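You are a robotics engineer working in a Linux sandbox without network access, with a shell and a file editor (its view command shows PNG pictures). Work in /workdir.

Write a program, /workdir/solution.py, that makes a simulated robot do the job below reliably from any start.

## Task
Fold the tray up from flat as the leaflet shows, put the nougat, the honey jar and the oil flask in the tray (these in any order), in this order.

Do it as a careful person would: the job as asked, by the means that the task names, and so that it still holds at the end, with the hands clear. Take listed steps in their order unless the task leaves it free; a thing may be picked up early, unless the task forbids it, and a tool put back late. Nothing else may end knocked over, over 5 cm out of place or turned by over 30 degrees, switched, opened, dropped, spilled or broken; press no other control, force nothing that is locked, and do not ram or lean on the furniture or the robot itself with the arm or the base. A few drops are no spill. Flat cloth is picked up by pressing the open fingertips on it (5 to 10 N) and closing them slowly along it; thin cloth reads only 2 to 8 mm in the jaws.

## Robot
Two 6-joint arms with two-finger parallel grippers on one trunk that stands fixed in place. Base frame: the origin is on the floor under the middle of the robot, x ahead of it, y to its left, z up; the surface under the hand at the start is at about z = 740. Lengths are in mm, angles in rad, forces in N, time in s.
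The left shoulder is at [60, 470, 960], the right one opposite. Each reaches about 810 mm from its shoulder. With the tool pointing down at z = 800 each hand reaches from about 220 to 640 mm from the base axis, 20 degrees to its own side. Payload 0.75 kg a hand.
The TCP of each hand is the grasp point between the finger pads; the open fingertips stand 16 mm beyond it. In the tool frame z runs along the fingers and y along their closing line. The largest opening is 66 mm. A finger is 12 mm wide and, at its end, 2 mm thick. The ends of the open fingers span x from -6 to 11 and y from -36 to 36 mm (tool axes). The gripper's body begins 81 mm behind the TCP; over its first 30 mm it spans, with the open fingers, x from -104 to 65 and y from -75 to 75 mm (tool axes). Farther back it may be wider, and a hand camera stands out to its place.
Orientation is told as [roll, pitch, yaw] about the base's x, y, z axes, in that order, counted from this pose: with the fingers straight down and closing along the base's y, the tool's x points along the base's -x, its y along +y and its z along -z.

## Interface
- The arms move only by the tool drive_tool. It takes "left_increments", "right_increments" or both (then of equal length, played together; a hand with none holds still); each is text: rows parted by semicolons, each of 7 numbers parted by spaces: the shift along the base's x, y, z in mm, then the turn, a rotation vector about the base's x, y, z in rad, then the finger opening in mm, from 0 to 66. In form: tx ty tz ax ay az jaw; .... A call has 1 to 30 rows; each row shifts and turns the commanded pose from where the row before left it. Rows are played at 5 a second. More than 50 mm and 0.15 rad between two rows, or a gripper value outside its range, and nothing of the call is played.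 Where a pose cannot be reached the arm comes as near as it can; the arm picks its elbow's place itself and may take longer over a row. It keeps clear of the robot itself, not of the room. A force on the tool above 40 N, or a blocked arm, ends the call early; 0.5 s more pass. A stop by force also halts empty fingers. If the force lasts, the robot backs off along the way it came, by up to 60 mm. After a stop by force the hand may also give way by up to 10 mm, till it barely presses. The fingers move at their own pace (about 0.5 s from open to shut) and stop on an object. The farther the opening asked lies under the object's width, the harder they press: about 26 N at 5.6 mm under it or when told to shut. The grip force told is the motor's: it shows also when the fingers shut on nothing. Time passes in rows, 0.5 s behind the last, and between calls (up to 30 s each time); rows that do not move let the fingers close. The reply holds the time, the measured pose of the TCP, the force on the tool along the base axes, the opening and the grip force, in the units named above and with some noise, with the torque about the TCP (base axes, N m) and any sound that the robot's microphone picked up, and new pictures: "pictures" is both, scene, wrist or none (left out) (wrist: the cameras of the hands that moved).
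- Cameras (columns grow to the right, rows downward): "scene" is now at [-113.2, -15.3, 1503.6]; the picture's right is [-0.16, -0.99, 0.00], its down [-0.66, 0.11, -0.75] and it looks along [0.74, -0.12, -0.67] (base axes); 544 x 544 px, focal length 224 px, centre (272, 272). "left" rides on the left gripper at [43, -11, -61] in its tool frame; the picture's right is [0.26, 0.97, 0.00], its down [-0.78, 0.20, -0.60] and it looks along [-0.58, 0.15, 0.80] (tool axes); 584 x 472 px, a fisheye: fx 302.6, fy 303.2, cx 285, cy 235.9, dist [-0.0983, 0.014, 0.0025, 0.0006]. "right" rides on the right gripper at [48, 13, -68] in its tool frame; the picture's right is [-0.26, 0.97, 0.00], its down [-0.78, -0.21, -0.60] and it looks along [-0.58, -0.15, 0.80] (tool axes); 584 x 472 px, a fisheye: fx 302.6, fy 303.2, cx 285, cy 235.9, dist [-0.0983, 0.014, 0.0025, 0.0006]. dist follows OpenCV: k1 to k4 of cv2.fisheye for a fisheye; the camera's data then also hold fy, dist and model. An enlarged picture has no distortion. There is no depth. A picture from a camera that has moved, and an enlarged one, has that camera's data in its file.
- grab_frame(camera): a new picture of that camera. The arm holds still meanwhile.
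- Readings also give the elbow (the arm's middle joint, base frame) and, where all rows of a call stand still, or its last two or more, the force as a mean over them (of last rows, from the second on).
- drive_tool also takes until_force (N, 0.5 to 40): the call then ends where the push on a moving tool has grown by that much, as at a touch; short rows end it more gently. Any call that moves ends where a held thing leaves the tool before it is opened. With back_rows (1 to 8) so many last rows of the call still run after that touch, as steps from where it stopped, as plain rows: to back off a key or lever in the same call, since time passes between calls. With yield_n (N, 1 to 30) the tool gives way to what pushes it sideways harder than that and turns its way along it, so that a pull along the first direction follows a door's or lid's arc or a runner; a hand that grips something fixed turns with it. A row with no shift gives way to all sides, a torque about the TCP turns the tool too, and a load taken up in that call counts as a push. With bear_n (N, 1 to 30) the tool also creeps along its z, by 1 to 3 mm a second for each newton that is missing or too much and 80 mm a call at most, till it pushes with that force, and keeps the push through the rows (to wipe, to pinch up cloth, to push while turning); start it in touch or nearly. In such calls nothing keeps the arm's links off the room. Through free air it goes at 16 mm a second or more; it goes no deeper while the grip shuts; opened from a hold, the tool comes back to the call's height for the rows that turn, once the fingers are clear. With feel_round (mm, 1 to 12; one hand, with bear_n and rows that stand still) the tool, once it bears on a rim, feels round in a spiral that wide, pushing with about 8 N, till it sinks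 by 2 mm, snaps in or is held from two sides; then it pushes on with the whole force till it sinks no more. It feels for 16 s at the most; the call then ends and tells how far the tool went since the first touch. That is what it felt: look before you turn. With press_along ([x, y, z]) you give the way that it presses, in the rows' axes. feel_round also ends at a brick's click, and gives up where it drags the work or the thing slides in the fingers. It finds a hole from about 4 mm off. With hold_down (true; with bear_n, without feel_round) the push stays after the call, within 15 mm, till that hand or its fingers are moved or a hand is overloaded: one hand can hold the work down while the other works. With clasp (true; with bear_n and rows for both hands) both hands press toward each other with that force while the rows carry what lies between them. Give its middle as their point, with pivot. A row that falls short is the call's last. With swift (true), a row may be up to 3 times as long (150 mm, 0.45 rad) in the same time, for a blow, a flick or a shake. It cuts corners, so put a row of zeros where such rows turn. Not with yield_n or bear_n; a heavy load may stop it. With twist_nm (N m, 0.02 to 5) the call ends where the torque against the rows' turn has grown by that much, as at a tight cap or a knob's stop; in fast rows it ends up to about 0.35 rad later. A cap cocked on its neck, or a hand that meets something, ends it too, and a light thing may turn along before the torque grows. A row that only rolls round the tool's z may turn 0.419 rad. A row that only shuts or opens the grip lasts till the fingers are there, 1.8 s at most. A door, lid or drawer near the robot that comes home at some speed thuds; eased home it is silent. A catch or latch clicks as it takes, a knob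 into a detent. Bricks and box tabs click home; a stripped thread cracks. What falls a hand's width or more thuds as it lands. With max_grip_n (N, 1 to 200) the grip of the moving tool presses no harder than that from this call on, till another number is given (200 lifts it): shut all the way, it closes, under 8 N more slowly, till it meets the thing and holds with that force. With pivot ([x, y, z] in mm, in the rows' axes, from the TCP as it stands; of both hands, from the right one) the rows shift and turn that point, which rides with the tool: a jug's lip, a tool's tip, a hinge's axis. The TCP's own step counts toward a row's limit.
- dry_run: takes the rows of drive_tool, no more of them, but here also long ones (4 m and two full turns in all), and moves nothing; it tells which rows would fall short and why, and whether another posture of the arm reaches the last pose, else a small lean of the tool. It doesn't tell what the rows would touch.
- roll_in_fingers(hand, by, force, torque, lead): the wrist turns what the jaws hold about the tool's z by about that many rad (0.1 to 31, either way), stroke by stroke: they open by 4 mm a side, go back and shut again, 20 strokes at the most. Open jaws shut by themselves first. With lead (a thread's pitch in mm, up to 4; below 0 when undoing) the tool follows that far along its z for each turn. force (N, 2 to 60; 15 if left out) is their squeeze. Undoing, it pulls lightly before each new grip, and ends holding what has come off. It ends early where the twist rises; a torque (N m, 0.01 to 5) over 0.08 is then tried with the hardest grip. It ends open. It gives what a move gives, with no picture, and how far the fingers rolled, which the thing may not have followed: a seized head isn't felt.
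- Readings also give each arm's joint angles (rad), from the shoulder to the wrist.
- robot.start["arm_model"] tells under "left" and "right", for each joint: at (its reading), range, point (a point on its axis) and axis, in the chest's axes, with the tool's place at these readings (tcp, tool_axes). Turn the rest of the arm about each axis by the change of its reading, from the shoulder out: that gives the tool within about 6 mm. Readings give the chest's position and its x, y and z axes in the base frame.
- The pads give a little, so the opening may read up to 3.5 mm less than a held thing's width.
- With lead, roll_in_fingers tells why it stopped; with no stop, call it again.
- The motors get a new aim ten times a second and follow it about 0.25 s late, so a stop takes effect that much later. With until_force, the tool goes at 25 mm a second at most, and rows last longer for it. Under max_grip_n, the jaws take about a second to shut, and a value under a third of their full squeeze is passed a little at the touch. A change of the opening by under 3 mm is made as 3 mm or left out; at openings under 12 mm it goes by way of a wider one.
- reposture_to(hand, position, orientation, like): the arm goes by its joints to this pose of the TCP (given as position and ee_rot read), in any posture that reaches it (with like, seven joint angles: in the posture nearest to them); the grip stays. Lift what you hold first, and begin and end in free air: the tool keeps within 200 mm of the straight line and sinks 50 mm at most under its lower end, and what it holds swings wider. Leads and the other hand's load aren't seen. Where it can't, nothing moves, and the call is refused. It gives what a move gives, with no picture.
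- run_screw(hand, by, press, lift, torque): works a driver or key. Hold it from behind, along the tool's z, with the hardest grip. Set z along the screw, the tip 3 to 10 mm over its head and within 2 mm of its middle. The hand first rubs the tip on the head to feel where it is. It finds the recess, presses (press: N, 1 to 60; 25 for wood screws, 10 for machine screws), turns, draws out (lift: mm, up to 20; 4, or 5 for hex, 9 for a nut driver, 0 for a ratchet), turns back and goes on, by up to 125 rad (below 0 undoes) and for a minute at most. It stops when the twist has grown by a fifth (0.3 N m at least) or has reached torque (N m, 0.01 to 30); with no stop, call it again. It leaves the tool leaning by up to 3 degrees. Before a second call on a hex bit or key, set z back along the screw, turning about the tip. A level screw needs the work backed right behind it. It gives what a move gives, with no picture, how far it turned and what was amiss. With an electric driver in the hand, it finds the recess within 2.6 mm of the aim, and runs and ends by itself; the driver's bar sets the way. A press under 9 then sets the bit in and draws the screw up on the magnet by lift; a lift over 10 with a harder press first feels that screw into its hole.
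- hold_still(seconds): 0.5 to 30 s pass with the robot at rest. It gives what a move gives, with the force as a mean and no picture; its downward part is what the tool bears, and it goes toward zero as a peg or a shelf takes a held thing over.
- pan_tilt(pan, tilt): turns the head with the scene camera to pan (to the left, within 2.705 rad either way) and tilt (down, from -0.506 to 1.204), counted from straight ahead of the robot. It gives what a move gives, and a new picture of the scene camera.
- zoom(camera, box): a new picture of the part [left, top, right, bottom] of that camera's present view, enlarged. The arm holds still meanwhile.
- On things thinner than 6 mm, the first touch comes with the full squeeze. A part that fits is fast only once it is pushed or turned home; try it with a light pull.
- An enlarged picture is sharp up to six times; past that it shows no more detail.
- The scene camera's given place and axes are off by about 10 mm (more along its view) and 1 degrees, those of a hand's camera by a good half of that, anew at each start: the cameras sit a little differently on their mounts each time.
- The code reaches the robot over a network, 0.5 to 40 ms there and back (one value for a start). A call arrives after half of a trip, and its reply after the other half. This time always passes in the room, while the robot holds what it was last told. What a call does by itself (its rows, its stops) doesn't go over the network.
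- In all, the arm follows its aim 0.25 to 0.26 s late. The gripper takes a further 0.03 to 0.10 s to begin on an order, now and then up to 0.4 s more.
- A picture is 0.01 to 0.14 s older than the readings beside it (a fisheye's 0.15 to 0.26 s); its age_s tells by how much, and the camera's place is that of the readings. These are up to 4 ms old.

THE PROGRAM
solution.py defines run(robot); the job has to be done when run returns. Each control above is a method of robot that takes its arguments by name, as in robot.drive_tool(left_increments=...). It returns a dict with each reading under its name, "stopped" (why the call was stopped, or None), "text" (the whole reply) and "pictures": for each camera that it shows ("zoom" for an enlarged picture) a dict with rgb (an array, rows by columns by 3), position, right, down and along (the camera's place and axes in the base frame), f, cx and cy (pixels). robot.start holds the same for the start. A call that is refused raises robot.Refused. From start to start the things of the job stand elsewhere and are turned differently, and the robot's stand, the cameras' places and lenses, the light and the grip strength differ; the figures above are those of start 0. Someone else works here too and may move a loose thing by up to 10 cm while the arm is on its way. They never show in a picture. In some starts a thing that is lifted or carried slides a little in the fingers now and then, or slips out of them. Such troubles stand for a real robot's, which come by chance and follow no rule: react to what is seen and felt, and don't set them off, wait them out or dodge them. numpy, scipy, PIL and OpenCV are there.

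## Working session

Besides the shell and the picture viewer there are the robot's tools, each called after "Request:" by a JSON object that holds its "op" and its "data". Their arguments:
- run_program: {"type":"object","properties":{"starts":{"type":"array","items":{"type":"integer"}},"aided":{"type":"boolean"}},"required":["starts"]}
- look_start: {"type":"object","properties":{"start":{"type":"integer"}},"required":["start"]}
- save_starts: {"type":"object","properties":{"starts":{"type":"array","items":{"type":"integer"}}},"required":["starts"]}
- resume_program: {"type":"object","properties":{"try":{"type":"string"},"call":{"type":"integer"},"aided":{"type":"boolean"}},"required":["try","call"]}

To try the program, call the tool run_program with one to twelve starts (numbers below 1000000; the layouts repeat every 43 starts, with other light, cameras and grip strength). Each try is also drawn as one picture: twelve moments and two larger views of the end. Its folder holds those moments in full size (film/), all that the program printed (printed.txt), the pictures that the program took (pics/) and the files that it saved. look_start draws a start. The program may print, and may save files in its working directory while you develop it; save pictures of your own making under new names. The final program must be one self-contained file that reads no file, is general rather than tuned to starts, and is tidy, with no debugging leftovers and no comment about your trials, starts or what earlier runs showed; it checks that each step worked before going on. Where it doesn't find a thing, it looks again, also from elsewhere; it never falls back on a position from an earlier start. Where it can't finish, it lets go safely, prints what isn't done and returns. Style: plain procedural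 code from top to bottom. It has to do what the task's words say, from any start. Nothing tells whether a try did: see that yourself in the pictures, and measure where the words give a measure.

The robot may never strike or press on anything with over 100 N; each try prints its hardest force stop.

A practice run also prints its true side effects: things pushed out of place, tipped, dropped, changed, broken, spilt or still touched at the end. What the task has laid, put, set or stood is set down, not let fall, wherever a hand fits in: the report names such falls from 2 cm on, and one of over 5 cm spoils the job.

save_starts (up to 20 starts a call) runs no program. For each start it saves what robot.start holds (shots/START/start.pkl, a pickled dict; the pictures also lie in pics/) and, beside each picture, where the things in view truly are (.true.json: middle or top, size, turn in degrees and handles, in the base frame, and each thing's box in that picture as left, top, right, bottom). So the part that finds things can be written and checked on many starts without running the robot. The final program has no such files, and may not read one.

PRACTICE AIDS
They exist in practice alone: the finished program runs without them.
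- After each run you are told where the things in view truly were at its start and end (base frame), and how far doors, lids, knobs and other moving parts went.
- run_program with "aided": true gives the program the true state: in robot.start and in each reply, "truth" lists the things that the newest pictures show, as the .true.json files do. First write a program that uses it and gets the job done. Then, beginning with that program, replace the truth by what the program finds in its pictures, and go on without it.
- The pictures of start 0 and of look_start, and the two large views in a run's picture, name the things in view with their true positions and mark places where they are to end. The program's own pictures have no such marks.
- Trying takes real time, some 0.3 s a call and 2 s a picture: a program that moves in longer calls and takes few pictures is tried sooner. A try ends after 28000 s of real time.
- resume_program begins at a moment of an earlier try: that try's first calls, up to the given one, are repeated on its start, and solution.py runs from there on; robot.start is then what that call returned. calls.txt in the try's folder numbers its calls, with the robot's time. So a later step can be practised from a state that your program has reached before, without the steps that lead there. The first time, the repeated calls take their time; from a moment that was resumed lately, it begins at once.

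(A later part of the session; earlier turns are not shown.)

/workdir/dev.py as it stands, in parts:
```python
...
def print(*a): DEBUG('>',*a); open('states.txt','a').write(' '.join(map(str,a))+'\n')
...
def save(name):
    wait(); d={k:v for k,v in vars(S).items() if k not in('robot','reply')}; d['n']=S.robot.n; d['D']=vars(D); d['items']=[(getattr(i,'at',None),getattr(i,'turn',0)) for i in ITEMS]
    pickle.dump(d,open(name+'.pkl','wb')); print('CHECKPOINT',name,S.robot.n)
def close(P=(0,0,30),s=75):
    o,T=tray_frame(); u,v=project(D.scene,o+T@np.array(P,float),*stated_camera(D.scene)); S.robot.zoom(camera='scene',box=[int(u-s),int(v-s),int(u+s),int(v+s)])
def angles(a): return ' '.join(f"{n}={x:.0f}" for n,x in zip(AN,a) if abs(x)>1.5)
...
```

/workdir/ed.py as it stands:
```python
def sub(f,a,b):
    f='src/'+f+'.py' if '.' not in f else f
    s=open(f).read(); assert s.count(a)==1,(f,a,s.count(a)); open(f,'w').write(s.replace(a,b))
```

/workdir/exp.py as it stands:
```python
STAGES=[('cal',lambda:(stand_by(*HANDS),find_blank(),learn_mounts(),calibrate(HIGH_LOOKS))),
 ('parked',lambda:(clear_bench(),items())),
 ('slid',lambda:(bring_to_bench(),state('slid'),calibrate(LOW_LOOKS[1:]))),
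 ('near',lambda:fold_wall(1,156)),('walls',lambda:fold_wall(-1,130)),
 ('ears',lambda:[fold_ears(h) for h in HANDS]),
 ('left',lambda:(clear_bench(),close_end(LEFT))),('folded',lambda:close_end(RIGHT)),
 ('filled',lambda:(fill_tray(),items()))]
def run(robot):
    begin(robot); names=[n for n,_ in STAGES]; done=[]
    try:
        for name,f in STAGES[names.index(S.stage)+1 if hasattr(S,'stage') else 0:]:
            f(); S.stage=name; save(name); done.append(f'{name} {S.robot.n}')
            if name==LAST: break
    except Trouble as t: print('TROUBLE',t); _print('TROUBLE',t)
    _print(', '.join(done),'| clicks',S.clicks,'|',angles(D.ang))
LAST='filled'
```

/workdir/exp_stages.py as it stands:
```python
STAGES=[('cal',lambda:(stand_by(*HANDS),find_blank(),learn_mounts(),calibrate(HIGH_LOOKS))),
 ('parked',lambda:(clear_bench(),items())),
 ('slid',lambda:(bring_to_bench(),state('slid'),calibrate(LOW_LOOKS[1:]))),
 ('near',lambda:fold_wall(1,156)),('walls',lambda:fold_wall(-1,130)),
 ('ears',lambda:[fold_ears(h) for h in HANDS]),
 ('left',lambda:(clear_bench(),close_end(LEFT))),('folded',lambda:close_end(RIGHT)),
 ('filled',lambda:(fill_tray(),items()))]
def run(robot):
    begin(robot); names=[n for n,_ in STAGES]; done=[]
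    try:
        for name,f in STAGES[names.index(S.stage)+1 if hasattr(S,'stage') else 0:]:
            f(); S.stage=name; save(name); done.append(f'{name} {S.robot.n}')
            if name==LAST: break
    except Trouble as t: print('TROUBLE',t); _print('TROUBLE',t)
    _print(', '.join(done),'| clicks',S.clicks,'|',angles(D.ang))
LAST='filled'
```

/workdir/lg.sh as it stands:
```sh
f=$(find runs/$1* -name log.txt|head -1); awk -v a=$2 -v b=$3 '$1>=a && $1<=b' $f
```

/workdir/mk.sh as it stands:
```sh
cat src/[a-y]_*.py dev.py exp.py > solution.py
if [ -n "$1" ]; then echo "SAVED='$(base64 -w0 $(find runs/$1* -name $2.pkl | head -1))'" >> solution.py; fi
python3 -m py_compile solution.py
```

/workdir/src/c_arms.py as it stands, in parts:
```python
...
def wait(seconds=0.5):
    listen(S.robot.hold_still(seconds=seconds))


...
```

View /workdir/tmp/v.png

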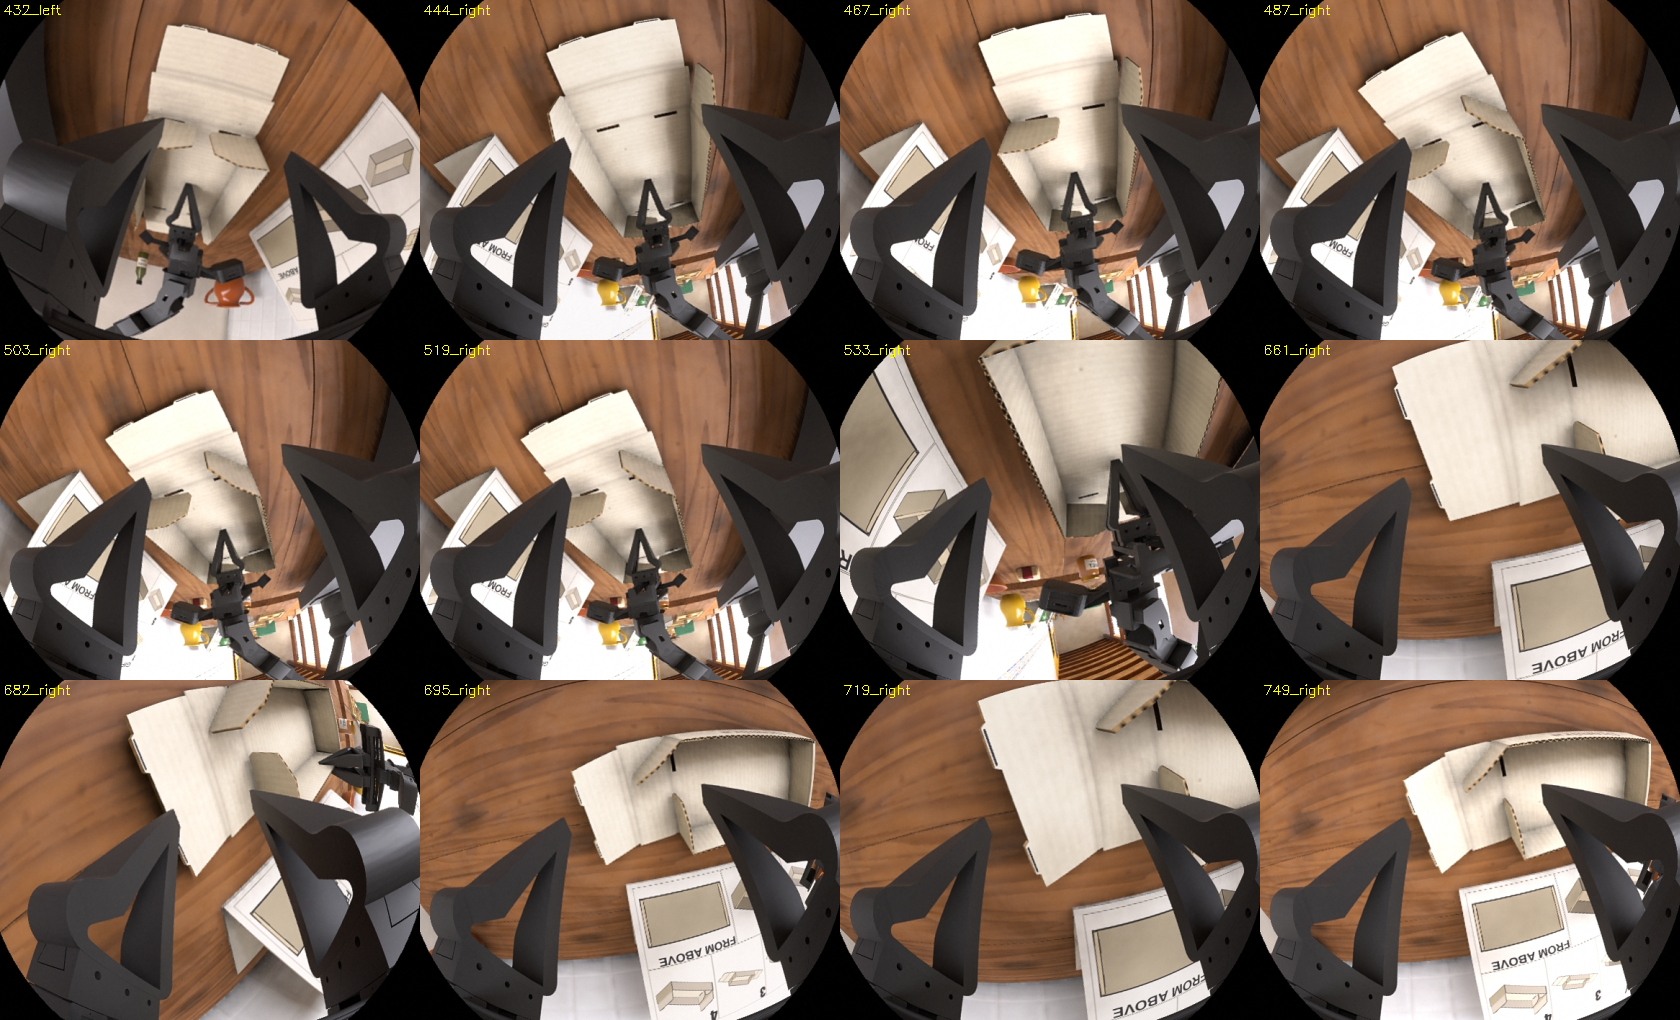

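```bash
cd /workdir && python3 - <<'EOF'
from ed import sub
sub('dev.py',"def close(P=(0,0,30),s=75):\n","ZOOM=False\ndef close(P=(0,0,30),s=75):\n    if not ZOOM: return\n")
sub('dev.py',"    wait(); d={k:v","    ZOOM and wait(); d={k:v")
EOF
sed -i "s/^LAST=.*/LAST='ears'/" exp.py; sed -i "s/ ('ears',lambda:\[fold_ears(h) for h in HANDS\]),/ ('lears',lambda:fold_ears(LEFT)),('ears',lambda:fold_ears(RIGHT)),/" exp.py; cp exp.py exp_stages.py; sh mk.sh; grep -n "ears" exp.py
```

```text
5: ('lears',lambda:fold_ears(LEFT)),('ears',lambda:fold_ears(RIGHT)),
16:LAST='ears'
```

Request:
{"op": "run_program", "data": {"starts": [32], "aided": true}}

```text
start 32: the program ran to its end; ended at 620 s after 453 calls; force stops 1, the hardest at 41 N; side effects: none; picture: runs/084_start32/film.png
truly, at the start (base frame, mm): tray middle [240.0, 7.0, 741.0], turned -109.0 degrees; nougat middle [489.0, 172.0, 756.0], turned -127.0 degrees; tray inside top [243.0, 5.0, 743.0], turned -109.0 degrees; honey jar middle [407.0, 320.0, 772.0], turned -64.0 degrees; oil flask middle [285.0, -402.0, 803.0], turned -158.0 degrees; tray left back ear middle [374.0, 112.0, 741.0], turned to 0.0 degrees (shut 90.0, open 0.0); tray left inner wall middle [308.0, 199.0, 741.0], turned to 0.0 degrees (shut 90.0, open 0.0); tray left wall top middle [298.0, 171.0, 741.0], turned to 0.0 degrees (shut 90.0, open 0.0); tray left outer wall middle [288.0, 143.0, 741.0], turned to 0.0 degrees (shut 90.0, open 0.0); tray right back ear middle [278.0, -160.0, 741.0], turned to 0.0 degrees (shut 90.0, open 0.0); tray left front ear middle [201.0, 173.0, 741.0], turned to 0.0 degrees (shut 90.0, open 0.0); tray back wall middle [327.0, -24.0, 741.0], turned to 0.0 degrees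 (shut 90.0, open 0.0); tray right outer wall middle [191.0, -130.0, 741.0], turned to 0.0 degrees (shut 90.0, open 0.0); tray right wall top middle [181.0, -158.0, 741.0], turned to 0.0 degrees (shut 90.0, open 0.0); gift tray leaflet middle [667.0, 80.0, 873.0], turned -89.0 degrees; tray right inner wall middle [172.0, -186.0, 741.0], turned to 0.0 degrees (shut 90.0, open 0.0)
truly, at the end (base frame, mm): tray middle [375.0, 8.0, 741.0], turned -92.0 degrees; nougat middle [579.0, 490.0, 756.0], turned -179.0 degrees; tray inside top [379.0, 8.0, 743.0], turned -92.0 degrees; honey jar middle [440.0, 491.0, 772.0], turned -35.0 degrees; oil flask middle [339.0, -491.0, 803.0], turned -173.0 degrees; tray back wall middle [448.0, 5.0, 767.0], turned to 77.0 degrees (shut 90.0, open 0.0); tray front wall middle [307.0, 11.0, 768.0], turned to 85.5 degrees (shut 90.0, open 0.0); tray left back ear middle [424.0, 122.0, 773.0], turned to 86.7 degrees (shut 90.0, open 0.0); tray left front ear middle [342.0, 126.0, 769.0], turned to 87.2 degrees (shut 90.0, open 0.0); tray right inner wall middle [367.0, -196.0, 742.0], turned to -0.0 degrees (shut 90.0, open 0.0); tray right wall top middle [368.0, -167.0, 742.0], turned to -0.0 degrees (shut 90.0, open 0.0); tray right back ear middle [414.0, -110.0, 773.0], turned to 87.3 degrees (shut 90.0, open 0.0); tray right front ear middle [331.0, -109.0, 769.0], turned to 83.2 degrees (shut 90.0, open 0.0); tray right outer wall middle [369.0, -137.0, 742.0], turned to 0.1 degrees (shut 90.0, open 0.0); tray left outer wall middle [382.0, 153.0, 742.0], turned to 0.2 degrees (shut 90.0, open 0.0); tray left wall top middle [383.0, 182.0, 742.0], turned to -0.0 degrees (shut 90.0, open 0.0)
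truly, parts that move: tray left back ear turns from 90 (shut) to 0 (open) degrees: 0 at the start, -0.2 to 148.2 on the way, 86.7 at the end; tray left inner wall turns from 90 (shut) to 0 (open) degrees: 0 at the start, 0 to 0 on the way, -0 at the end; tray left wall top turns from 90 (shut) to 0 (open) degrees: 0 at the start, 0 to 0 on the way, -0 at the end; tray left outer wall turns from 90 (shut) to 0 (open) degrees: 0 at the start, 0 to 0.5 on the way, 0.2 at the end; tray right back ear turns from 90 (shut) to 0 (open) degrees: 0 at the start, 0 to 148.7 on the way, 87.3 at the end; tray left front ear turns from 90 (shut) to 0 (open) degrees: 0 at the start, -22.5 to 147.7 on the way, 87.2 at the end; tray back wall turns from 90 (shut) to 0 (open) degrees: 0 at the start, 0 to 132.8 on the way, 77 at the end; tray right outer wall turns from 90 (shut) to 0 (open) degrees: 0 at the start, 0 to 0.5 on the way, 0.1 at the end
cal 25, parked 125, slid 181, near 267, walls 349, lears 401, ears 453 | clicks 0 | N=86 F=77 LN=87 LF=87 RN=83 RF=87
```

```bash
cd /workdir && R=$(ls -d runs/* | tail -1); echo $R; cat $R/states.txt | cut -c1-170
```

```text
runs/084_start32
CHECKPOINT cal 25
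took g22.5 #40 t56 tip [-370 -181   44] F [1 1 0] w 38.0  | tray 240 7 71 
set True #50 t66 tip [-437 -262   44] F [-1  1  9] w 38.0  | tray 240 7 71 
took g22.8 #72 t97 tip [ 306 -111   29] F [0 4 4] w 50.8  | tray 240 7 71 
set True #84 t111 tip [521 -27  30] F [-3  7 10] w 50.8  | tray 240 7 71 
took g4.7 #104 t138 tip [ 239 -180    8] F [2 5 4] w 46.9  | tray 240 7 71 
set True #119 t156 tip [ 567 -158    1] F [-3  6 11] w 45.9  | tray 240 7 71 
ITEMS ('nou', [579.0, 490.0, 756.0], 0) ('hon', [440.0, 491.0, 772.0], 0) ('oil', [339.0, -491.0, 803.0], 0)
CHECKPOINT parked 125
  # 141 row 4 (right hand): the force on the tool passed its limit at 41 N (the re
slid #161 t203   | tray 381 11 87 
CHECKPOINT slid 181
loose True #230 t292  N=18 | tray 381 10 87 
top #261 t330 tip [-24  31  28] F [ 3  3 32] w 51.8 N=144 LN=-22 RN=-22 | tray 382 9 87 
back #264 t336 tip [-27  89  83] F [ 1  1 -4] w 51.5 N=86 LN=-9 RN=-9 | tray 381 10 87 
wall 85
CHECKPOINT near 267
loose True #321 t402  F=18 | tray 375 11 88 
top #343 t432 tip [-30 -38  34] F [-2 -4  4] w 52.1 F=133 | tray 375 11 88 
back #346 t438 tip [-32 -90  86] F [ 1 -1 -3] w 51.8 F=77 | tray 374 12 88 
wall 76
CHECKPOINT walls 349
cracked #364 t468 tip [112 -12  22] F [3 4 1] w 29.7 LF=96 | tray 374 11 88 
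ironed g1.6 #375 t486 tip [ 79 -55  32] F [ 2 -1 -2] w 24.8 F=91 LF=148 | tray 374 11 88 
ear #380 t492  F=77 LF=87 | tray 374 11 88 
cracked #384 t502 tip [115   9  17] F [3 3 3] w 29.0 LN=92 | tray 374 11 88 
ironed g1.3 #395 t523 tip [78 55 32] F [ 3  3 -2] w 26.4 N=90 LN=148 | tray 374 11 88 
ear #400 t529  N=85 LN=87 | tray 374 11 88 
CHECKPOINT lears 401
cracked #416 t557 tip [-114  -12   24] F [-4  4  1] w 29.4 F=76 RF=93 | tray 376 7 88 
ironed g1.4 #427 t576 tip [-80 -56  32] F [-5  3  1] w 24.4 F=90 RF=149 | tray 376 7 88 
ear #432 t582  F=77 RF=87 | tray 376 7 88 
cracked #436 t592 tip [-115    9   19] F [-3  2  1] w 28.4 RN=91 | tray 376 7 88 
ironed g1.2 #447 t611 tip [-79  56  31] F [ 4 -2  1] w 26.4 N=88 RN=147 | tray 376 7 88 
ear #452 t618  N=86 RN=83 | tray 376 7 88 
CHECKPOINT ears 453
```

```bash
cd /workdir && sed -n '398,442p' runs/083_start32/calls.txt | awk '{printf "%s:%s:%s ", $1,$2,substr($4,1,4)}'; echo; sh lg.sh 084_start32 402 440 | cut -c1-150
```

```text
398:522.5:grab 399:524.5:driv 400:525.5:driv 401:526.2:driv 402:526.9:driv 403:530.7:driv 404:533.2:hold 405:535.4:driv 406:537.1:driv 407:539.5:driv 408:540.6:driv 409:541.5:driv 410:542.7:driv 411:543.6:driv 412:545.1:driv 413:546.0:driv 414:546.8:driv 415:552.3:hold 416:554.2:driv 417:556.0:driv 418:557.6:driv 419:558.6:hold 420:558.7:grab 421:560.7:driv 422:561.9:driv 423:562.6:driv 424:566.4:driv 425:568.9:hold 426:570.6:driv 427:571.5:driv 428:573.1:driv 429:574.8:driv 430:577.2:driv 431:578.3:driv 432:579.5:driv 433:580.8:driv 434:586.3:hold 435:587.9:driv 436:589.6:driv 437:591.0:driv 438:592.0:hold 439:592.0:grab 440:594.9:driv 441:597.3:driv 442:598.4:driv 
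402 stand_back r n9 aim -200 0 200 err 2.6 -3.3 11.6 rot 0.9 -1.3 0.7 F 0 0 0 | 3 -4 -1 jaw 0 0.0 16 
403 hold_base l n18 aim 10 -0 100 err 0.6 -1.4 -2.9 rot 0.1 -1.9 -0.1 F 0 0 0 | 7 5 0 jaw 0 0.0 1 
404 hold_down l n5 aim 10 0 14 err 0.9 1.9 -3.9 rot 0.2 -0.3 -0.1 F 0 0 0 | -1 -0 3 jaw 0 0.0 1 
405 hold_down l n4 aim 11 2 2 err -1.4 -2.1 0.6 rot -0.3 0.3 0.0 F 0 0 -8 0 0 0| 3 3 16 jaw 0 0.0 0 
406 hold_down l n1 aim 9 -0 3 err 0.1 -0.1 0.0 rot -0.0 0.1 0.0 F 0 0 -25 0 0 10| -1 -1 22 jaw 0 0.0 0 
407 hold_down l n1 aim 9 -0 3 err 0.1 -0.2 0.0 rot -0.1 0.1 -0.0 F 0 0 -25 0 0 8| 1 1 27 jaw 0 0.0 1 
408 view_end r n10 aim -205 -0 125 err -1.0 3.2 2.3 rot 0.9 -0.1 0.3 F 0 0 0 | 0 -1 2 jaw 66 66.0 0 
410 learn right 97 [ 2.1  2.6 -0. ] [ 0.  -0.1 -0.1] [-1. -0. -0.  0.  0. -0.  0.  0.  0.  0.  0.  0.]
411 crack_ear r n7 aim -155 -72 47 err -1.3 0.8 -5.5 rot -0.1 0.0 -0.2 F 0 0 0 | -0 -1 2 jaw 59 59.4 0 
412 crack_ear r n2 aim -152 -62 24 err 0.0 4.1 -5.0 rot 0.6 0.0 0.1 F 0 0 0 | 1 -1 2 jaw 59 59.4 0 
413 crack_ear r n1 aim -152 -62 24 err -0.0 2.9 -3.2 rot 0.7 0.2 0.1 F 0 0 0 | -1 2 -2 jaw 59 59.4 0 
414 crack_ear r n1 aim -152 -62 24 err 0.8 0.8 -2.0 rot 0.3 0.1 -0.0 F 0 0 0 | 4 -7 -3 jaw 59 59.4 0 
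415 crack_ear r n16 aim -112 -10 21 err -3.0 -1.7 3.0 rot -0.3 -0.1 -0.3 F 0 0 0 | -4 4 2 jaw 29 29.4 0 
416 > cracked #416 t557 tip [-114  -12   24] F [-4  4  1] w 29.4 F=76 RF=93 | tray 376 7 88 
417 crack_ear r n8 aim -180 -10 29 err -1.0 1.6 3.1 rot -0.1 -0.2 -0.0 F 0 0 0 | 2 -4 -4 jaw 29 29.4 0 
418 iron_ear r n6 aim -180 -74 32 err -2.0 0.8 4.2 rot -0.1 -0.0 0.5 F 0 0 0 | -2 4 2 jaw 59 59.4 0 
419 iron_ear r n9 aim -135 -65 32 err 1.7 -1.0 -0.5 rot -0.2 -0.3 0.2 F 2 0 0 0 0 0| -3 3 2 jaw 59 59.4 0 
420 iron_ear r n3 aim -122 -64 32 err 0.5 -0.5 -1.3 rot -0.2 -0.4 0.2 F 2 0 0 0 0 0| -4 4 2 jaw 59 59.4 0 
421 iron_ear r n2 aim -110 -64 32 err 0.8 0.4 -0.0 rot 0.0 0.5 0.2 F 2 0 0 0 0 0| -4 5 1 jaw 59 59.4 1 
422 iron_ear r n2 aim -98 -63 32 err -0.4 -0.2 -0.4 rot -0.3 0.0 0.3 F 2 0 0 0 0 0| -4 5 2 jaw 53 53.5 0 
423 iron_ear r n2 aim -91 -59 32 err 0.5 -1.3 0.1 rot -0.1 -0.2 -0.3 F 2 0 0 0 0 0| -5 5 1 jaw 43 42.6 1 
424 iron_ear r n2 aim -85 -56 32 err -2.0 -1.5 -0.3 rot 0.1 0.3 -0.3 F 2 0 0 0 0 0| -5 3 1 jaw 35 35.0 0 
425 iron_ear r n2 aim -79 -54 32 err -4.0 -4.5 0.6 rot -0.3 -0.2 -0.8 F 2 0 0 0 0 0| -5 1 1 jaw 26 26.1 2 
426 iron_ear r n2 aim -79 -54 32 err -1.8 -2.1 0.2 rot 0.1 -0.2 -0.2 F 2 0 0 0 0 0| -5 2 2 jaw 26 24.4 2 
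427 > ironed g1.4 #427 t576 tip [-80 -56  32] F [-5  3  1] w 24.4 F=90 RF=149 | tray 376 7 88 
428 iron_ear r n7 aim -125 -55 32 err -2.2 -1.9 -5.7 rot -0.1 0.2 0.0 F 0 0 0 | 4 -5 -4 jaw 33 32.7 0 
429 rise r n6 aim -132 -57 100 err 2.5 -3.3 1.2 rot -0.3 -0.2 -0.3 F 0 0 0 | -0 0 -4 jaw 33 32.7 0 
430 view_end r n4 aim -205 0 125 err 0.8 -4.0 6.6 rot -0.6 -0.3 0.3 F 0 0 0 | 4 -4 -2 jaw 66 65.7 0 
432 learn right 104 [ 0.3  0.1 -0.1] [ 0.  -0.   0.1] [ 0.  1. -0.  0.  0.  0.  0.  0.  0.  0.  0.  0.]
432 recognise 5 [    0. -2097.  -989.  -335.]
432 learn right 101 [-0.   0.  -0.1] [ 0. -0.  0.] [-0.  0.  0.  1.  0.  0.  0.  0.  0.  0.  0.  0.]
432 > ear #432 t582  F=77 RF=87 | tray 376 7 88 
433 crack_ear r n7 aim -155 72 47 err 0.9 0.8 6.3 rot -0.9 -0.0 0.5 F 0 0 0 | -2 2 2 jaw 59 59.7 0 
434 crack_ear r n3 aim -152 62 24 err -0.1 -0.9 0.4 rot -0.2 -0.2 -0.1 F 0 0 0 | -1 3 3 jaw 59 59.7 0 
435 crack_ear r n16 aim -112 10 21 err -3.9 -1.2 -1.7 rot 0.7 0.1 -0.4 F 0 0 0 | -4 3 2 jaw 29 28.4 0 
436 > cracked #436 t592 tip [-115    9   19] F [-3  2  1] w 28.4 RN=91 | tray 376 7 88 
437 crack_ear r n8 aim -180 10 29 err -0.9 -0.8 -2.1 rot 0.4 -0.0 -0.4 F 0 0 0 | 4 -3 -5 jaw 29 28.4 0 
438 iron_ear r n6 aim -180 74 32 err -2.4 -2.0 1.5 rot 0.1 -0.0 -0.6 F 0 0 0 | 3 -3 -4 jaw 59 59.4 0 
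439 iron_ear r n9 aim -135 65 32 err 0.9 1.0 1.8 rot 0.2 -0.2 -0.1 F 2 0 0 0 0 0| -4 4 2 jaw 59 59.4 0 
440 iron_ear r n3 aim -122 64 32 err 1.0 3.0 2.8 rot 0.1 0.1 0.2 F 2 0 0 0 0 0| -4 2 2 jaw 59 59.4 0 
```

```bash
cd /workdir && cat > solution.py <<'EOF'
def run(robot):
    s=robot.start
    print({k:s[k] for k in s if k.startswith(('left_p','left_w','right_p','right_w','right_g','stopped'))})
    z=robot.zoom(camera='scene',box=[190,220,370,340])
    robot.grab_frame(camera='left'); robot.grab_frame(camera='right')
    print([(t['name'],t['centre'],t.get('now',t.get('yaw'))) for t in z['truth'] if t['name'] in('tray','tray right front ear','tray front wall')])
EOF
```

```text
(no output)
```

Request:
{"op": "resume_program", "data": {"try": "runs/083_start32", "call": 423, "aided": true}}

```text
start 32: the program ran to its end; ended at 563 s after 3 calls; force stops 0; side effects: wg tray is still touched; picture: runs/085_start32/film.png
truly, at the start (base frame, mm): tray middle [240.0, 7.0, 741.0], turned -109.0 degrees; nougat middle [489.0, 172.0, 756.0], turned -127.0 degrees; tray inside top [243.0, 5.0, 743.0], turned -109.0 degrees; honey jar middle [407.0, 320.0, 772.0], turned -64.0 degrees; oil flask middle [285.0, -402.0, 803.0], turned -158.0 degrees; tray left back ear middle [374.0, 112.0, 741.0], turned to 0.0 degrees (shut 90.0, open 0.0); tray left inner wall middle [308.0, 199.0, 741.0], turned to 0.0 degrees (shut 90.0, open 0.0); tray left wall top middle [298.0, 171.0, 741.0], turned to 0.0 degrees (shut 90.0, open 0.0); tray left outer wall middle [288.0, 143.0, 741.0], turned to 0.0 degrees (shut 90.0, open 0.0); tray right back ear middle [278.0, -160.0, 741.0], turned to 0.0 degrees (shut 90.0, open 0.0); tray left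 front ear middle [201.0, 173.0, 741.0], turned to 0.0 degrees (shut 90.0, open 0.0); tray back wall middle [327.0, -24.0, 741.0], turned to 0.0 degrees (shut 90.0, open 0.0); tray right outer wall middle [191.0, -130.0, 741.0], turned to 0.0 degrees (shut 90.0, open 0.0); tray right wall top middle [181.0, -158.0, 741.0], turned to 0.0 degrees (shut 90.0, open 0.0); gift tray leaflet middle [667.0, 80.0, 873.0], turned -89.0 degrees; tray right inner wall middle [172.0, -186.0, 741.0], turned to 0.0 degrees (shut 90.0, open 0.0)
truly, at the end (base frame, mm): tray middle [385.0, 19.0, 741.0], turned -87.0 degrees; tray inside top [389.0, 19.0, 743.0], turned -87.0 degrees; honey jar middle [400.0, 490.0, 772.0], turned -34.0 degrees; oil flask middle [340.0, -491.0, 803.0], turned 172.0 degrees; tray right front ear middle [319.0, -129.0, 766.0], turned to -10.4 degrees (shut 90.0, open 0.0); tray back wall middle [457.0, 23.0, 767.0], turned to 76.8 degrees (shut 90.0, open 0.0); tray right wall top middle [395.0, -155.0, 745.0], turned to 0.9 degrees (shut 90.0, open 0.0); tray right outer wall middle [393.0, -126.0, 743.0], turned to 3.5 degrees (shut 90.0, open 0.0); tray front wall middle [316.0, 15.0, 768.0], turned to 83.9 degrees (shut 90.0, open 0.0); tray right inner wall middle [397.0, -185.0, 748.0], turned to 1.0 degrees (shut 90.0, open 0.0); tray left back ear middle [422.0, 139.0, 773.0], turned to 84.1 degrees (shut 90.0, open 0.0); tray left front ear middle [339.0, 132.0, 770.0], turned to 88.6 degrees (shut 90.0, open 0.0); tray right back ear middle [435.0, -95.0, 773.0], turned to 86.9 degrees (shut 90.0, open 0.0); tray left outer wall middle [376.0, 164.0, 742.0], turned to 0.0 degrees (shut 90.0, open 0.0); tray left wall top middle [375.0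, 194.0, 742.0], turned to 0.3 degrees (shut 90.0, open 0.0); tray left inner wall middle [373.0, 223.0, 742.0], turned to 0.4 degrees (shut 90.0, open 0.0)
truly, parts that move: tray left back ear turns from 90 (shut) to 0 (open) degrees: 0 at the start, 0 to 148 on the way, 84.1 at the end; tray left inner wall turns from 90 (shut) to 0 (open) degrees: 0 at the start, 0 to 0.4 on the way, 0.4 at the end; tray left wall top turns from 90 (shut) to 0 (open) degrees: 0 at the start, 0 to 0.4 on the way, 0.3 at the end; tray left outer wall turns from 90 (shut) to 0 (open) degrees: 0 at the start, 0 to 0.1 on the way, 0 at the end; tray right back ear turns from 90 (shut) to 0 (open) degrees: 0 at the start, -6.6 to 148 on the way, 86.9 at the end; tray left front ear turns from 90 (shut) to 0 (open) degrees: 0 at the start, -24 to 150.9 on the way, 88.6 at the end; tray back wall turns from 90 (shut) to 0 (open) degrees: 0 at the start, -0.2 to 131.7 on the way, 76.8 at the end; tray right outer wall turns from 90 (shut) to 0 (open) degrees: 0 at the start, 0 to 21.6 on the way, 3.5 at the end
{'stopped': None, 'left_position': [398.6, 38.4, 758.5], 'left_wrist_force': [1.8, -1.1, 24.3], 'left_width': 0.0, 'right_position': [326.2, -137.5, 773.9], 'right_wrist_force': [2.2, 2.7, -5.3], 'right_width': 59.1, 'right_gripper_force': 0.1}
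[('tray', [385.0, 19.0, 741.0], -87.0), ('tray right front ear', [319.0, -129.0, 766.0], -10.4), ('tray front wall', [316.0, 15.0, 768.0], 83.9)]
```

Request:
{"op": "resume_program", "data": {"try": "runs/083_start32", "call": 425, "aided": true}}

```text
start 32: the program ran to its end; ended at 569 s after 3 calls; force stops 0; side effects: wg tray is still touched; wg tray right front ear is still touched; picture: runs/086_start32/film.png
truly, at the start (base frame, mm): tray middle [240.0, 7.0, 741.0], turned -109.0 degrees; nougat middle [489.0, 172.0, 756.0], turned -127.0 degrees; tray inside top [243.0, 5.0, 743.0], turned -109.0 degrees; honey jar middle [407.0, 320.0, 772.0], turned -64.0 degrees; oil flask middle [285.0, -402.0, 803.0], turned -158.0 degrees; tray left back ear middle [374.0, 112.0, 741.0], turned to 0.0 degrees (shut 90.0, open 0.0); tray left inner wall middle [308.0, 199.0, 741.0], turned to 0.0 degrees (shut 90.0, open 0.0); tray left wall top middle [298.0, 171.0, 741.0], turned to 0.0 degrees (shut 90.0, open 0.0); tray left outer wall middle [288.0, 143.0, 741.0], turned to 0.0 degrees (shut 90.0, open 0.0); tray right back ear middle [278.0, -160.0, 741.0], turned to 0.0 degrees (shut 90.0, open 0.0); tray left front ear middle [201.0, 173.0, 741.0], turned to 0.0 degrees (shut 90.0, open 0.0); tray back wall middle [327.0, -24.0, 741.0], turned to 0.0 degrees (shut 90.0, open 0.0); tray right outer wall middle [191.0, -130.0, 741.0], turned to 0.0 degrees (shut 90.0, open 0.0); tray right wall top middle [181.0, -158.0, 741.0], turned to 0.0 degrees (shut 90.0, open 0.0); gift tray leaflet middle [667.0, 80.0, 873.0], turned -89.0 degrees; tray right inner wall middle [172.0, -186.0, 741.0], turned to 0.0 degrees (shut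 90.0, open 0.0)
truly, at the end (base frame, mm): tray middle [395.0, 27.0, 741.0], turned -77.0 degrees; nougat middle [558.0, 491.0, 756.0], turned -180.0 degrees; tray inside top [399.0, 28.0, 743.0], turned -77.0 degrees; honey jar middle [400.0, 490.0, 772.0], turned -34.0 degrees; oil flask middle [340.0, -491.0, 803.0], turned 172.0 degrees; tray right front ear middle [381.0, -119.0, 766.0], turned to 36.8 degrees (shut 90.0, open 0.0); tray right outer wall middle [429.0, -114.0, 742.0], turned to 1.0 degrees (shut 90.0, open 0.0); tray right wall top middle [436.0, -143.0, 743.0], turned to 0.7 degrees (shut 90.0, open 0.0); tray back wall middle [466.0, 44.0, 767.0], turned to 76.6 degrees (shut 90.0, open 0.0); tray front wall middle [331.0, 12.0, 768.0], turned to 92.0 degrees (shut 90.0, open 0.0); tray right inner wall middle [442.0, -171.0, 744.0], turned to 0.9 degrees (shut 90.0, open 0.0); tray right back ear middle [464.0, -76.0, 773.0], turned to 86.7 degrees (shut 90.0, open 0.0); tray left back ear middle [410.0, 152.0, 773.0], turned to 83.7 degrees (shut 90.0, open 0.0); tray left front ear middle [333.0, 131.0, 766.0], turned to 88.4 degrees (shut 90.0, open 0.0); tray left outer wall middle [361.0, 168.0, 742.0], turned to 0.2 degrees (shut 90.0, open 0.0); tray left wall top middle [354.0, 197.0, 742.0], turned to 0.3 degrees (shut 90.0, open 0.0)
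truly, parts that move: tray left back ear turns from 90 (shut) to 0 (open) degrees: 0 at the start, 0 to 84.1 on the way, 83.7 at the end; tray left inner wall turns from 90 (shut) to 0 (open) degrees: 0 at the start, 0 to 0.4 on the way, 0.3 at the end; tray left wall top turns from 90 (shut) to 0 (open) degrees: 0 at the start, 0 to 0.3 on the way, 0.3 at the end; tray left outer wall turns from 90 (shut) to 0 (open) degrees: 0 at the start, 0 to 0.2 on the way, 0.2 at the end; tray right back ear turns from 90 (shut) to 0 (open) degrees: 0 at the start, 0 to 86.9 on the way, 86.7 at the end; tray left front ear turns from 90 (shut) to 0 (open) degrees: 0 at the start, 0 to 88.6 on the way, 88.4 at the end; tray back wall turns from 90 (shut) to 0 (open) degrees: 0 at the start, 0 to 76.8 on the way, 76.6 at the end; tray right outer wall turns from 90 (shut) to 0 (open) degrees: 0 at the start, 0 to 3.5 on the way, 1 at the end
{'stopped': None, 'left_position': [406.2, 46.5, 758.3], 'left_wrist_force': [1.0, 5.4, 30.0], 'left_width': 0.0, 'right_position': [378.7, -113.4, 767.0], 'right_wrist_force': [-13.8, -26.8, 17.7], 'right_width': 30.7, 'right_gripper_force': 14.1}
[('tray', [395.0, 27.0, 741.0], -77.0), ('tray right front ear', [381.0, -119.0, 766.0], 36.8), ('tray front wall', [331.0, 12.0, 768.0], 92.0)]
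```

Request:
{"op": "resume_program", "data": {"try": "runs/083_start32", "call": 180, "aided": true}}

```text
start 32: the program ran to its end; ended at 218 s after 3 calls; force stops 0; side effects: none; picture: runs/087_start32/film.png
truly, at the start (base frame, mm): tray middle [240.0, 7.0, 741.0], turned -109.0 degrees; nougat middle [489.0, 172.0, 756.0], turned -127.0 degrees; tray inside top [243.0, 5.0, 743.0], turned -109.0 degrees; honey jar middle [407.0, 320.0, 772.0], turned -64.0 degrees; oil flask middle [285.0, -402.0, 803.0], turned -158.0 degrees; tray left back ear middle [374.0, 112.0, 741.0], turned to 0.0 degrees (shut 90.0, open 0.0); tray left inner wall middle [308.0, 199.0, 741.0], turned to 0.0 degrees (shut 90.0, open 0.0); tray left wall top middle [298.0, 171.0, 741.0], turned to 0.0 degrees (shut 90.0, open 0.0); tray left outer wall middle [288.0, 143.0, 741.0], turned to 0.0 degrees (shut 90.0, open 0.0); tray right back ear middle [278.0, -160.0, 741.0], turned to 0.0 degrees (shut 90.0, open 0.0); tray left front ear middle [201.0, 173.0, 741.0], turned to 0.0 degrees (shut 90.0, open 0.0); tray back wall middle [327.0, -24.0, 741.0], turned to 0.0 degrees (shut 90.0, open 0.0); tray right outer wall middle [191.0, -130.0, 741.0], turned to 0.0 degrees (shut 90.0, open 0.0); tray right wall top middle [181.0, -158.0, 741.0], turned to 0.0 degrees (shut 90.0, open 0.0); gift tray leaflet middle [667.0, 80.0, 873.0], turned -89.0 degrees; tray right inner wall middle [172.0, -186.0, 741.0], turned to 0.0 degrees (shut 90.0, open 0.0)
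truly, at the end (base frame, mm): tray middle [387.0, 4.0, 742.0], turned -91.0 degrees; nougat middle [558.0, 491.0, 756.0], turned -180.0 degrees; tray inside top [391.0, 3.0, 743.0], turned -91.0 degrees; honey jar middle [400.0, 490.0, 772.0], turned -34.0 degrees; oil flask middle [340.0, -491.0, 803.0], turned 172.0 degrees; tray right front ear middle [293.0, -139.0, 742.0], turned to 0.0 degrees (shut 90.0, open 0.0); tray left front ear middle [298.0, 150.0, 742.0], turned to 0.0 degrees (shut 90.0, open 0.0); tray front wall middle [294.0, 5.0, 742.0], turned to 0.0 degrees (shut 90.0, open 0.0); tray left outer wall middle [389.0, 149.0, 742.0], turned to 0.0 degrees (shut 90.0, open 0.0); tray right outer wall middle [385.0, -141.0, 742.0], turned to 0.0 degrees (shut 90.0, open 0.0); tray left wall top middle [390.0, 178.0, 742.0], turned to 0.0 degrees (shut 90.0, open 0.0); tray right wall top middle [384.0, -171.0, 742.0], turned to 0.0 degrees (shut 90.0, open 0.0); tray left inner wall middle [390.0, 208.0, 742.0], turned to 0.0 degrees (shut 90.0, open 0.0); tray right inner wall middle [384.0, -201.0, 742.0], turned to 0.0 degrees (shut 90.0, open 0.0); tray left back ear middle [481.0, 146.0, 742.0], turned to -0.0 degrees (shut 90.0, open 0.0); tray right back ear middle [476.0, -142.0, 742.0], turned to -0.0 degrees (shut 90.0, open 0.0)
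truly, parts that move: tray left back ear turns from 90 (shut) to 0 (open) degrees: 0 at the start, 0 to 0 on the way, -0 at the end; tray left inner wall turns from 90 (shut) to 0 (open) degrees: 0 at the start, 0 to 0 on the way, 0 at the end; tray left wall top turns from 90 (shut) to 0 (open) degrees: 0 at the start, 0 to 0 on the way, 0 at the end; tray left outer wall turns from 90 (shut) to 0 (open) degrees: 0 at the start, 0 to 0 on the way, 0 at the end; tray right back ear turns from 90 (shut) to 0 (open) degrees: 0 at the start, -0.1 to 0 on the way, -0 at the end; tray left front ear turns from 90 (shut) to 0 (open) degrees: 0 at the start, 0 to 0 on the way, 0 at the end; tray back wall turns from 90 (shut) to 0 (open) degrees: 0 at the start, -0.2 to 0 on the way, -0.2 at the end; tray right outer wall turns from 90 (shut) to 0 (open) degrees: 0 at the start, 0 to 0 on the way, 0 at the end
{'stopped': None, 'left_position': [302.7, 83.3, 765.2], 'left_wrist_force': [-0.3, 0.6, -2.5], 'left_width': 66.0, 'right_position': [288.7, -65.9, 763.0], 'right_wrist_force': [2.6, 3.9, -4.2], 'right_width': 66.0, 'right_gripper_force': 0.1}
[('tray', [387.0, 4.0, 742.0], -91.0), ('tray right front ear', [293.0, -139.0, 742.0], 0.0), ('tray front wall', [294.0, 5.0, 742.0], 0.0)]
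```

```bash
cd /workdir && P=runs/083_start32/pics && ls $P | grep png | head -42 | tr '\n' ' '; grep -n "grab_frame" runs/083_start32/calls.txt | head -40 | cut -d: -f2 | awk '{printf "%s:%s ",$1,$2}'; echo; sh lg.sh 084_start32 126 162 | cut -c1-150
```

```text
000_left.png 000_right.png 000_scene.png 002_zoom.png 006_left.png 011_right.png 017_left.png 019_right.png 022_left.png 025_right.png 028_left.png 031_right.png 033_zoom.png 034_zoom.png 035_zoom.png 040_right.png 066_zoom.png 067_zoom.png 068_zoom.png 075_left.png 103_zoom.png 104_zoom.png 105_zoom.png 113_left.png 145_zoom.png 146_zoom.png 147_zoom.png 156_left.png 158_right.png 162_left.png 164_right.png 169_left.png 172_right.png 174_zoom.png 175_zoom.png 176_zoom.png 180_left.png 182_right.png 185_left.png 187_right.png 190_left.png 193_right.png 5:7.2 9:16.1 13:24.9 15:26.1 18:29.8 20:30.9 23:34.8 25:35.9 33:45.2 62:82.2 94:120.5 131:170.0 133:171.1 136:173.6 138:174.7 143:181.7 145:182.8 152:192.9 154:194.0 157:196.5 159:197.6 162:202.8 164:203.9 167:206.7 169:207.8 172:211.6 174:212.8 227:272.4 234:280.9 261:315.8 264:319.5 266:320.7 312:382.6 318:390.0 337:418.7 346:434.0 366:469.3 387:504.9 398:522.5 420:558.7 
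126 slide_blank l n15 aim 145 -93 70 err 1.6 5.5 -6.6 rot 1.4 -0.5 0.4 F 0 0 0 | 3 5 2 jaw 0 0.0 24 
126 slide_blank r n14 aim -145 -93 70 err -4.2 2.9 0.5 rot 0.8 0.2 -0.1 F 0 0 0 | 0 -0 1 jaw 0 0.0 26 
127 slide_blank l n3 aim 145 -93 12 err 0.0 2.4 -4.0 rot 0.1 0.1 -0.2 F 0 0 0 | -0 -2 2 jaw 0 0.0 23 
127 slide_blank r n3 aim -145 -93 12 err -6.0 2.4 -0.1 rot 0.6 0.4 0.0 F 0 0 0 | -3 1 2 jaw 0 0.0 26 
128 slide_blank l n3 aim 145 -91 2 err -0.1 -0.0 0.3 rot 0.2 0.2 -0.1 F 0 0 -4 0 0 0| 5 7 17 jaw 0 0.0 24 
128 slide_blank r n4 aim -151 -91 2 err 1.4 -0.6 -1.2 rot -0.1 -0.3 0.1 F 0 0 -4 0 0 0| -4 2 6 jaw 0 0.0 26 
129 slide_blank l n1 aim 145 -91 2 err 0.0 -0.1 -0.0 rot -0.0 -0.0 0.0 F 0 0 -14 1 1 12| 4 8 16 jaw 0 0.0 24 
129 slide_blank r n1 aim -150 -91 1 err -0.0 0.0 -0.2 rot 0.3 -0.1 0.1 F 0 0 -14 0 0 3| -3 0 17 jaw 0 0.0 26 
130 slide_blank l n1 aim 145 -91 2 err 0.0 -0.1 -0.0 rot 0.1 0.1 -0.0 F 0 0 -14 1 2 14| 4 5 14 jaw 0 0.0 23 
130 slide_blank r n1 aim -150 -91 1 err 0.0 -0.0 -0.2 rot 0.4 0.0 0.1 F 0 0 -14 0 0 5| -1 0 16 jaw 0 0.0 26 
131 slide_blank l n21 aim 479 145 2 err 5.9 6.8 -0.3 rot 0.3 0.1 0.8 F 0 0 -9 -1 1 9| -5 5 8 jaw 0 0.0 24 
131 slide_blank r n21 aim 479 -150 1 err 0.1 0.8 -0.3 rot 0.5 0.3 -0.5 F 0 0 -9 0 0 4| -8 -4 15 jaw 0 0.0 26 
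133 learn left 98 [  1.1 -11.    0.6] [-0.1 -0.   2.3] [ 0. -0. -0.  0. -0.  0. -0. -0. -0.  0.  0.  0.]
135 learn right 49 [3.1 0.2 2.4] [ 0.3 -0.2  0.1] [ 0. -0.  0. -0. -0.  0. -0. -0. -0.  0.  0.  0.]
136 slide_blank l n4 aim 491 151 3 err 1.8 1.6 0.1 rot 0.1 -0.2 0.1 F 0 0 -9 -1 1 8| -4 1 7 jaw 0 0.0 24 
136 slide_blank r n4 aim 502 -148 1 err -10.1 -0.4 -2.8 rot -0.3 2.2 -0.1 F 0 0 -9 0 0 4| -21 -15 24 jaw 0 0.0 25 
138 learn left 94 [-1.5 -0.4  0. ] [-0.1 -0.   0.6] [-0. -0. -0.  0. -0.  0. -0. -0. -0.  0.  0.  0.]
140 learn right 47 [0.4 0.4 0.4] [ 0.  -0.1  0.1] [-0. -0. -0. -0. -0. -0. -0. -0. -0.  0.  0.  0.]
141 >   # 141 row 4 (right hand): the force on the tool passed its limit at 41 N (the re
141 slide_blank l n4 aim 491 151 3 err -1.2 -1.1 0.2 rot -0.1 0.4 -0.0 F 0 0 -9 -1 1 7| -3 1 3 jaw 0 0.0 24 STOP
141 slide_blank r n4 aim 506 -149 -1 err -15.1 3.6 0.4 rot -0.2 2.1 0.4 F 0 0 -9 0 0 4| 3 2 5 jaw 0 0.0 0 STOP
143 learn left 100 [1.6 0.7 0.1] [-0.  0.  1.] [ 0. -0.  0.  0. -0.  0. -0. -0. -0.  0.  0.  0.]
145 learn right 47 [0.5 0.1 0.1] [-0.  0.  0.] [ 0. -0.  0.  0. -0. -0. -0. -0. -0.  0.  0.  0.]
146 slide_blank l n4 aim 492 151 3 err 8.6 10.8 -0.3 rot 0.2 -0.3 1.0 F 0 0 -9 -1 1 6| -5 5 5 jaw 0 0.0 23 
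146 slide_blank r n4 aim 510 -144 -0 err -8.4 -3.2 -0.4 rot -0.8 1.4 0.2 F 0 0 -9 0 0 3| -17 -11 20 jaw 0 0.0 0 
148 learn left 98 [-0.7 -3.8  0.2] [-0.  -0.   0.4] [ 0. -0.  0.  0. -0.  0. -0. -0. -0.  0.  0.  0.]
150 learn right 47 [ 0.5 -0.1  0.2] [-0.  -0.1 -0. ] [ 0. -0. -0. -0. -0. -0. -0. -0. -0.  0.  0.  0.]
151 rise l n6 aim 154 -111 70 err -0.5 -1.6 -5.7 rot 0.1 -0.1 0.0 F 0 0 0 | -1 -1 -4 jaw 0 0.0 24 
152 rise r n6 aim -146 -132 70 err -3.6 -3.3 -7.9 rot 0.2 0.3 0.0 F 0 0 0 | 1 -2 -4 jaw 0 0.0 0 
153 calibrate l n10 aim 220 -60 120 err -1.3 -3.8 5.5 rot 0.8 1.4 -0.4 F 0 0 0 | -3 -7 -2 jaw 66 66.0 0 
153 calibrate r n8 aim -220 -60 120 err 0.5 -4.0 10.8 rot 0.4 -1.4 0.3 F 0 0 0 | 5 -5 -2 jaw 66 66.0 0 
155 learn left 160 [-0.4 -2.1 -0.1] [-0.1 -0.2 -0.1] [ 0. -0.  0. -0.  0.  0.  0.  0.  0. -0. -0. -0.]
157 learn right 183 [-0.7  0.  -0.5] [-0.1 -0.1  0.2] [ 0. -0.  0.  0.  0. -0. -0. -0. -0.  0.  0.  0.]
158 stand_by l n22 aim 330 240 400 err 5.1 -2.0 4.9 rot 1.8 0.1 -0.6 F 0 0 0 | 0 -1 -3 jaw 66 66.0 0 
158 stand_by r n19 aim 330 -240 400 err 5.2 4.0 10.9 rot -2.9 -0.6 0.9 F 0 0 0 | 0 -1 -3 jaw 66 66.0 0 
159 search scene [  0.9 380.   12.    1.5]
161 spot nougat scene {'score': 0.54, 'lying': 0.0, 'turn': 0.0, 'at': [578.0, 486.0]} [0.54, 0.0]
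161 spot honey jar scene {'score': 0.56, 'lying': 0.0, 'turn': 0.0, 'at': [438.0, 488.0]} [0.56, 0.57]
161 spot oil flask scene {'score': 0.59, 'lying': 0.0, 'turn': 0.0, 'at': [336.0, -488.0]} [0.59, 0.59]
161 > slid #161 t203   | tray 381 11 87 
162 calibrate l n13 aim 200 -0 90 err 0.7 8.1 7.0 rot -0.0 0.1 0.4 F 0 0 0 | 0 -1 2 jaw 66 66.0 0 
162 calibrate r n14 aim -200 -0 90 err -3.1 3.5 1.8 rot -0.0 -0.1 -0.4 F 0 0 0 | 0 0 3 jaw 66 66.0 0 
```

Request:
{"op": "resume_program", "data": {"try": "runs/083_start32", "call": 398, "aided": true}}

```text
start 32: the program ran to its end; ended at 523 s after 3 calls; force stops 0; side effects: wg tray is still touched; picture: runs/088_start32/film.png
truly, at the start (base frame, mm): tray middle [240.0, 7.0, 741.0], turned -109.0 degrees; nougat middle [489.0, 172.0, 756.0], turned -127.0 degrees; tray inside top [243.0, 5.0, 743.0], turned -109.0 degrees; honey jar middle [407.0, 320.0, 772.0], turned -64.0 degrees; oil flask middle [285.0, -402.0, 803.0], turned -158.0 degrees; tray left back ear middle [374.0, 112.0, 741.0], turned to 0.0 degrees (shut 90.0, open 0.0); tray left inner wall middle [308.0, 199.0, 741.0], turned to 0.0 degrees (shut 90.0, open 0.0); tray left wall top middle [298.0, 171.0, 741.0], turned to 0.0 degrees (shut 90.0, open 0.0); tray left outer wall middle [288.0, 143.0, 741.0], turned to 0.0 degrees (shut 90.0, open 0.0); tray right back ear middle [278.0, -160.0, 741.0], turned to 0.0 degrees (shut 90.0, open 0.0); tray left front ear middle [201.0, 173.0, 741.0], turned to 0.0 degrees (shut 90.0, open 0.0); tray back wall middle [327.0, -24.0, 741.0], turned to 0.0 degrees (shut 90.0, open 0.0); tray right outer wall middle [191.0, -130.0, 741.0], turned to 0.0 degrees (shut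 90.0, open 0.0); tray right wall top middle [181.0, -158.0, 741.0], turned to 0.0 degrees (shut 90.0, open 0.0); gift tray leaflet middle [667.0, 80.0, 873.0], turned -89.0 degrees; tray right inner wall middle [172.0, -186.0, 741.0], turned to 0.0 degrees (shut 90.0, open 0.0)
truly, at the end (base frame, mm): tray middle [385.0, 19.0, 741.0], turned -87.0 degrees; tray inside top [389.0, 19.0, 743.0], turned -87.0 degrees; honey jar middle [400.0, 490.0, 772.0], turned -34.0 degrees; oil flask middle [340.0, -491.0, 803.0], turned 172.0 degrees; tray back wall middle [458.0, 23.0, 767.0], turned to 75.1 degrees (shut 90.0, open 0.0); tray front wall middle [316.0, 15.0, 768.0], turned to 83.9 degrees (shut 90.0, open 0.0); tray left back ear middle [423.0, 139.0, 774.0], turned to 84.1 degrees (shut 90.0, open 0.0); tray left front ear middle [339.0, 132.0, 770.0], turned to 88.6 degrees (shut 90.0, open 0.0); tray left outer wall middle [377.0, 164.0, 742.0], turned to 0.0 degrees (shut 90.0, open 0.0); tray right inner wall middle [397.0, -185.0, 745.0], turned to 1.0 degrees (shut 90.0, open 0.0); tray right wall top middle [395.0, -156.0, 743.0], turned to 0.9 degrees (shut 90.0, open 0.0); tray right front ear middle [319.0, -129.0, 766.0], turned to -10.4 degrees (shut 90.0, open 0.0); tray right back ear middle [467.0, -121.0, 766.0], turned to -0.5 degrees (shut 90.0, open 0.0); tray right outer wall middle [394.0, -126.0, 742.0], turned to 2.0 degrees (shut 90.0, open 0.0); tray left wall top middle [375.0, 194.0, 742.0], turned to 0.3 degrees (shut 90.0, open 0.0); tray left inner wall middle [373.0, 223.0, 742.0], turned to 0.4 degrees (shut 90.0, open 0.0)
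truly, parts that move: tray left back ear turns from 90 (shut) to 0 (open) degrees: 0 at the start, 0 to 148 on the way, 84.1 at the end; tray left inner wall turns from 90 (shut) to 0 (open) degrees: 0 at the start, 0 to 0.4 on the way, 0.4 at the end; tray left wall top turns from 90 (shut) to 0 (open) degrees: 0 at the start, 0 to 0.4 on the way, 0.3 at the end; tray left outer wall turns from 90 (shut) to 0 (open) degrees: 0 at the start, 0 to 0.1 on the way, 0 at the end; tray right back ear turns from 90 (shut) to 0 (open) degrees: 0 at the start, -6.6 to 8.9 on the way, -0.5 at the end; tray left front ear turns from 90 (shut) to 0 (open) degrees: 0 at the start, -24 to 150.9 on the way, 88.6 at the end; tray back wall turns from 90 (shut) to 0 (open) degrees: 0 at the start, -0.2 to 131.7 on the way, 75.1 at the end; tray right outer wall turns from 90 (shut) to 0 (open) degrees: 0 at the start, 0 to 21.6 on the way, 2 at the end
{'stopped': None, 'left_position': [398.8, 38.2, 758.4], 'left_wrist_force': [0.4, -1.4, 23.2], 'left_width': 0.0, 'right_position': [393.6, -189.4, 878.9], 'right_wrist_force': [1.1, 0.7, 2.3], 'right_width': 66.0, 'right_gripper_force': 0.1}
[('tray', [385.0, 19.0, 741.0], -87.0), ('tray front wall', [316.0, 15.0, 768.0], 83.9), ('tray right front ear', [319.0, -129.0, 766.0], -10.4)]
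```

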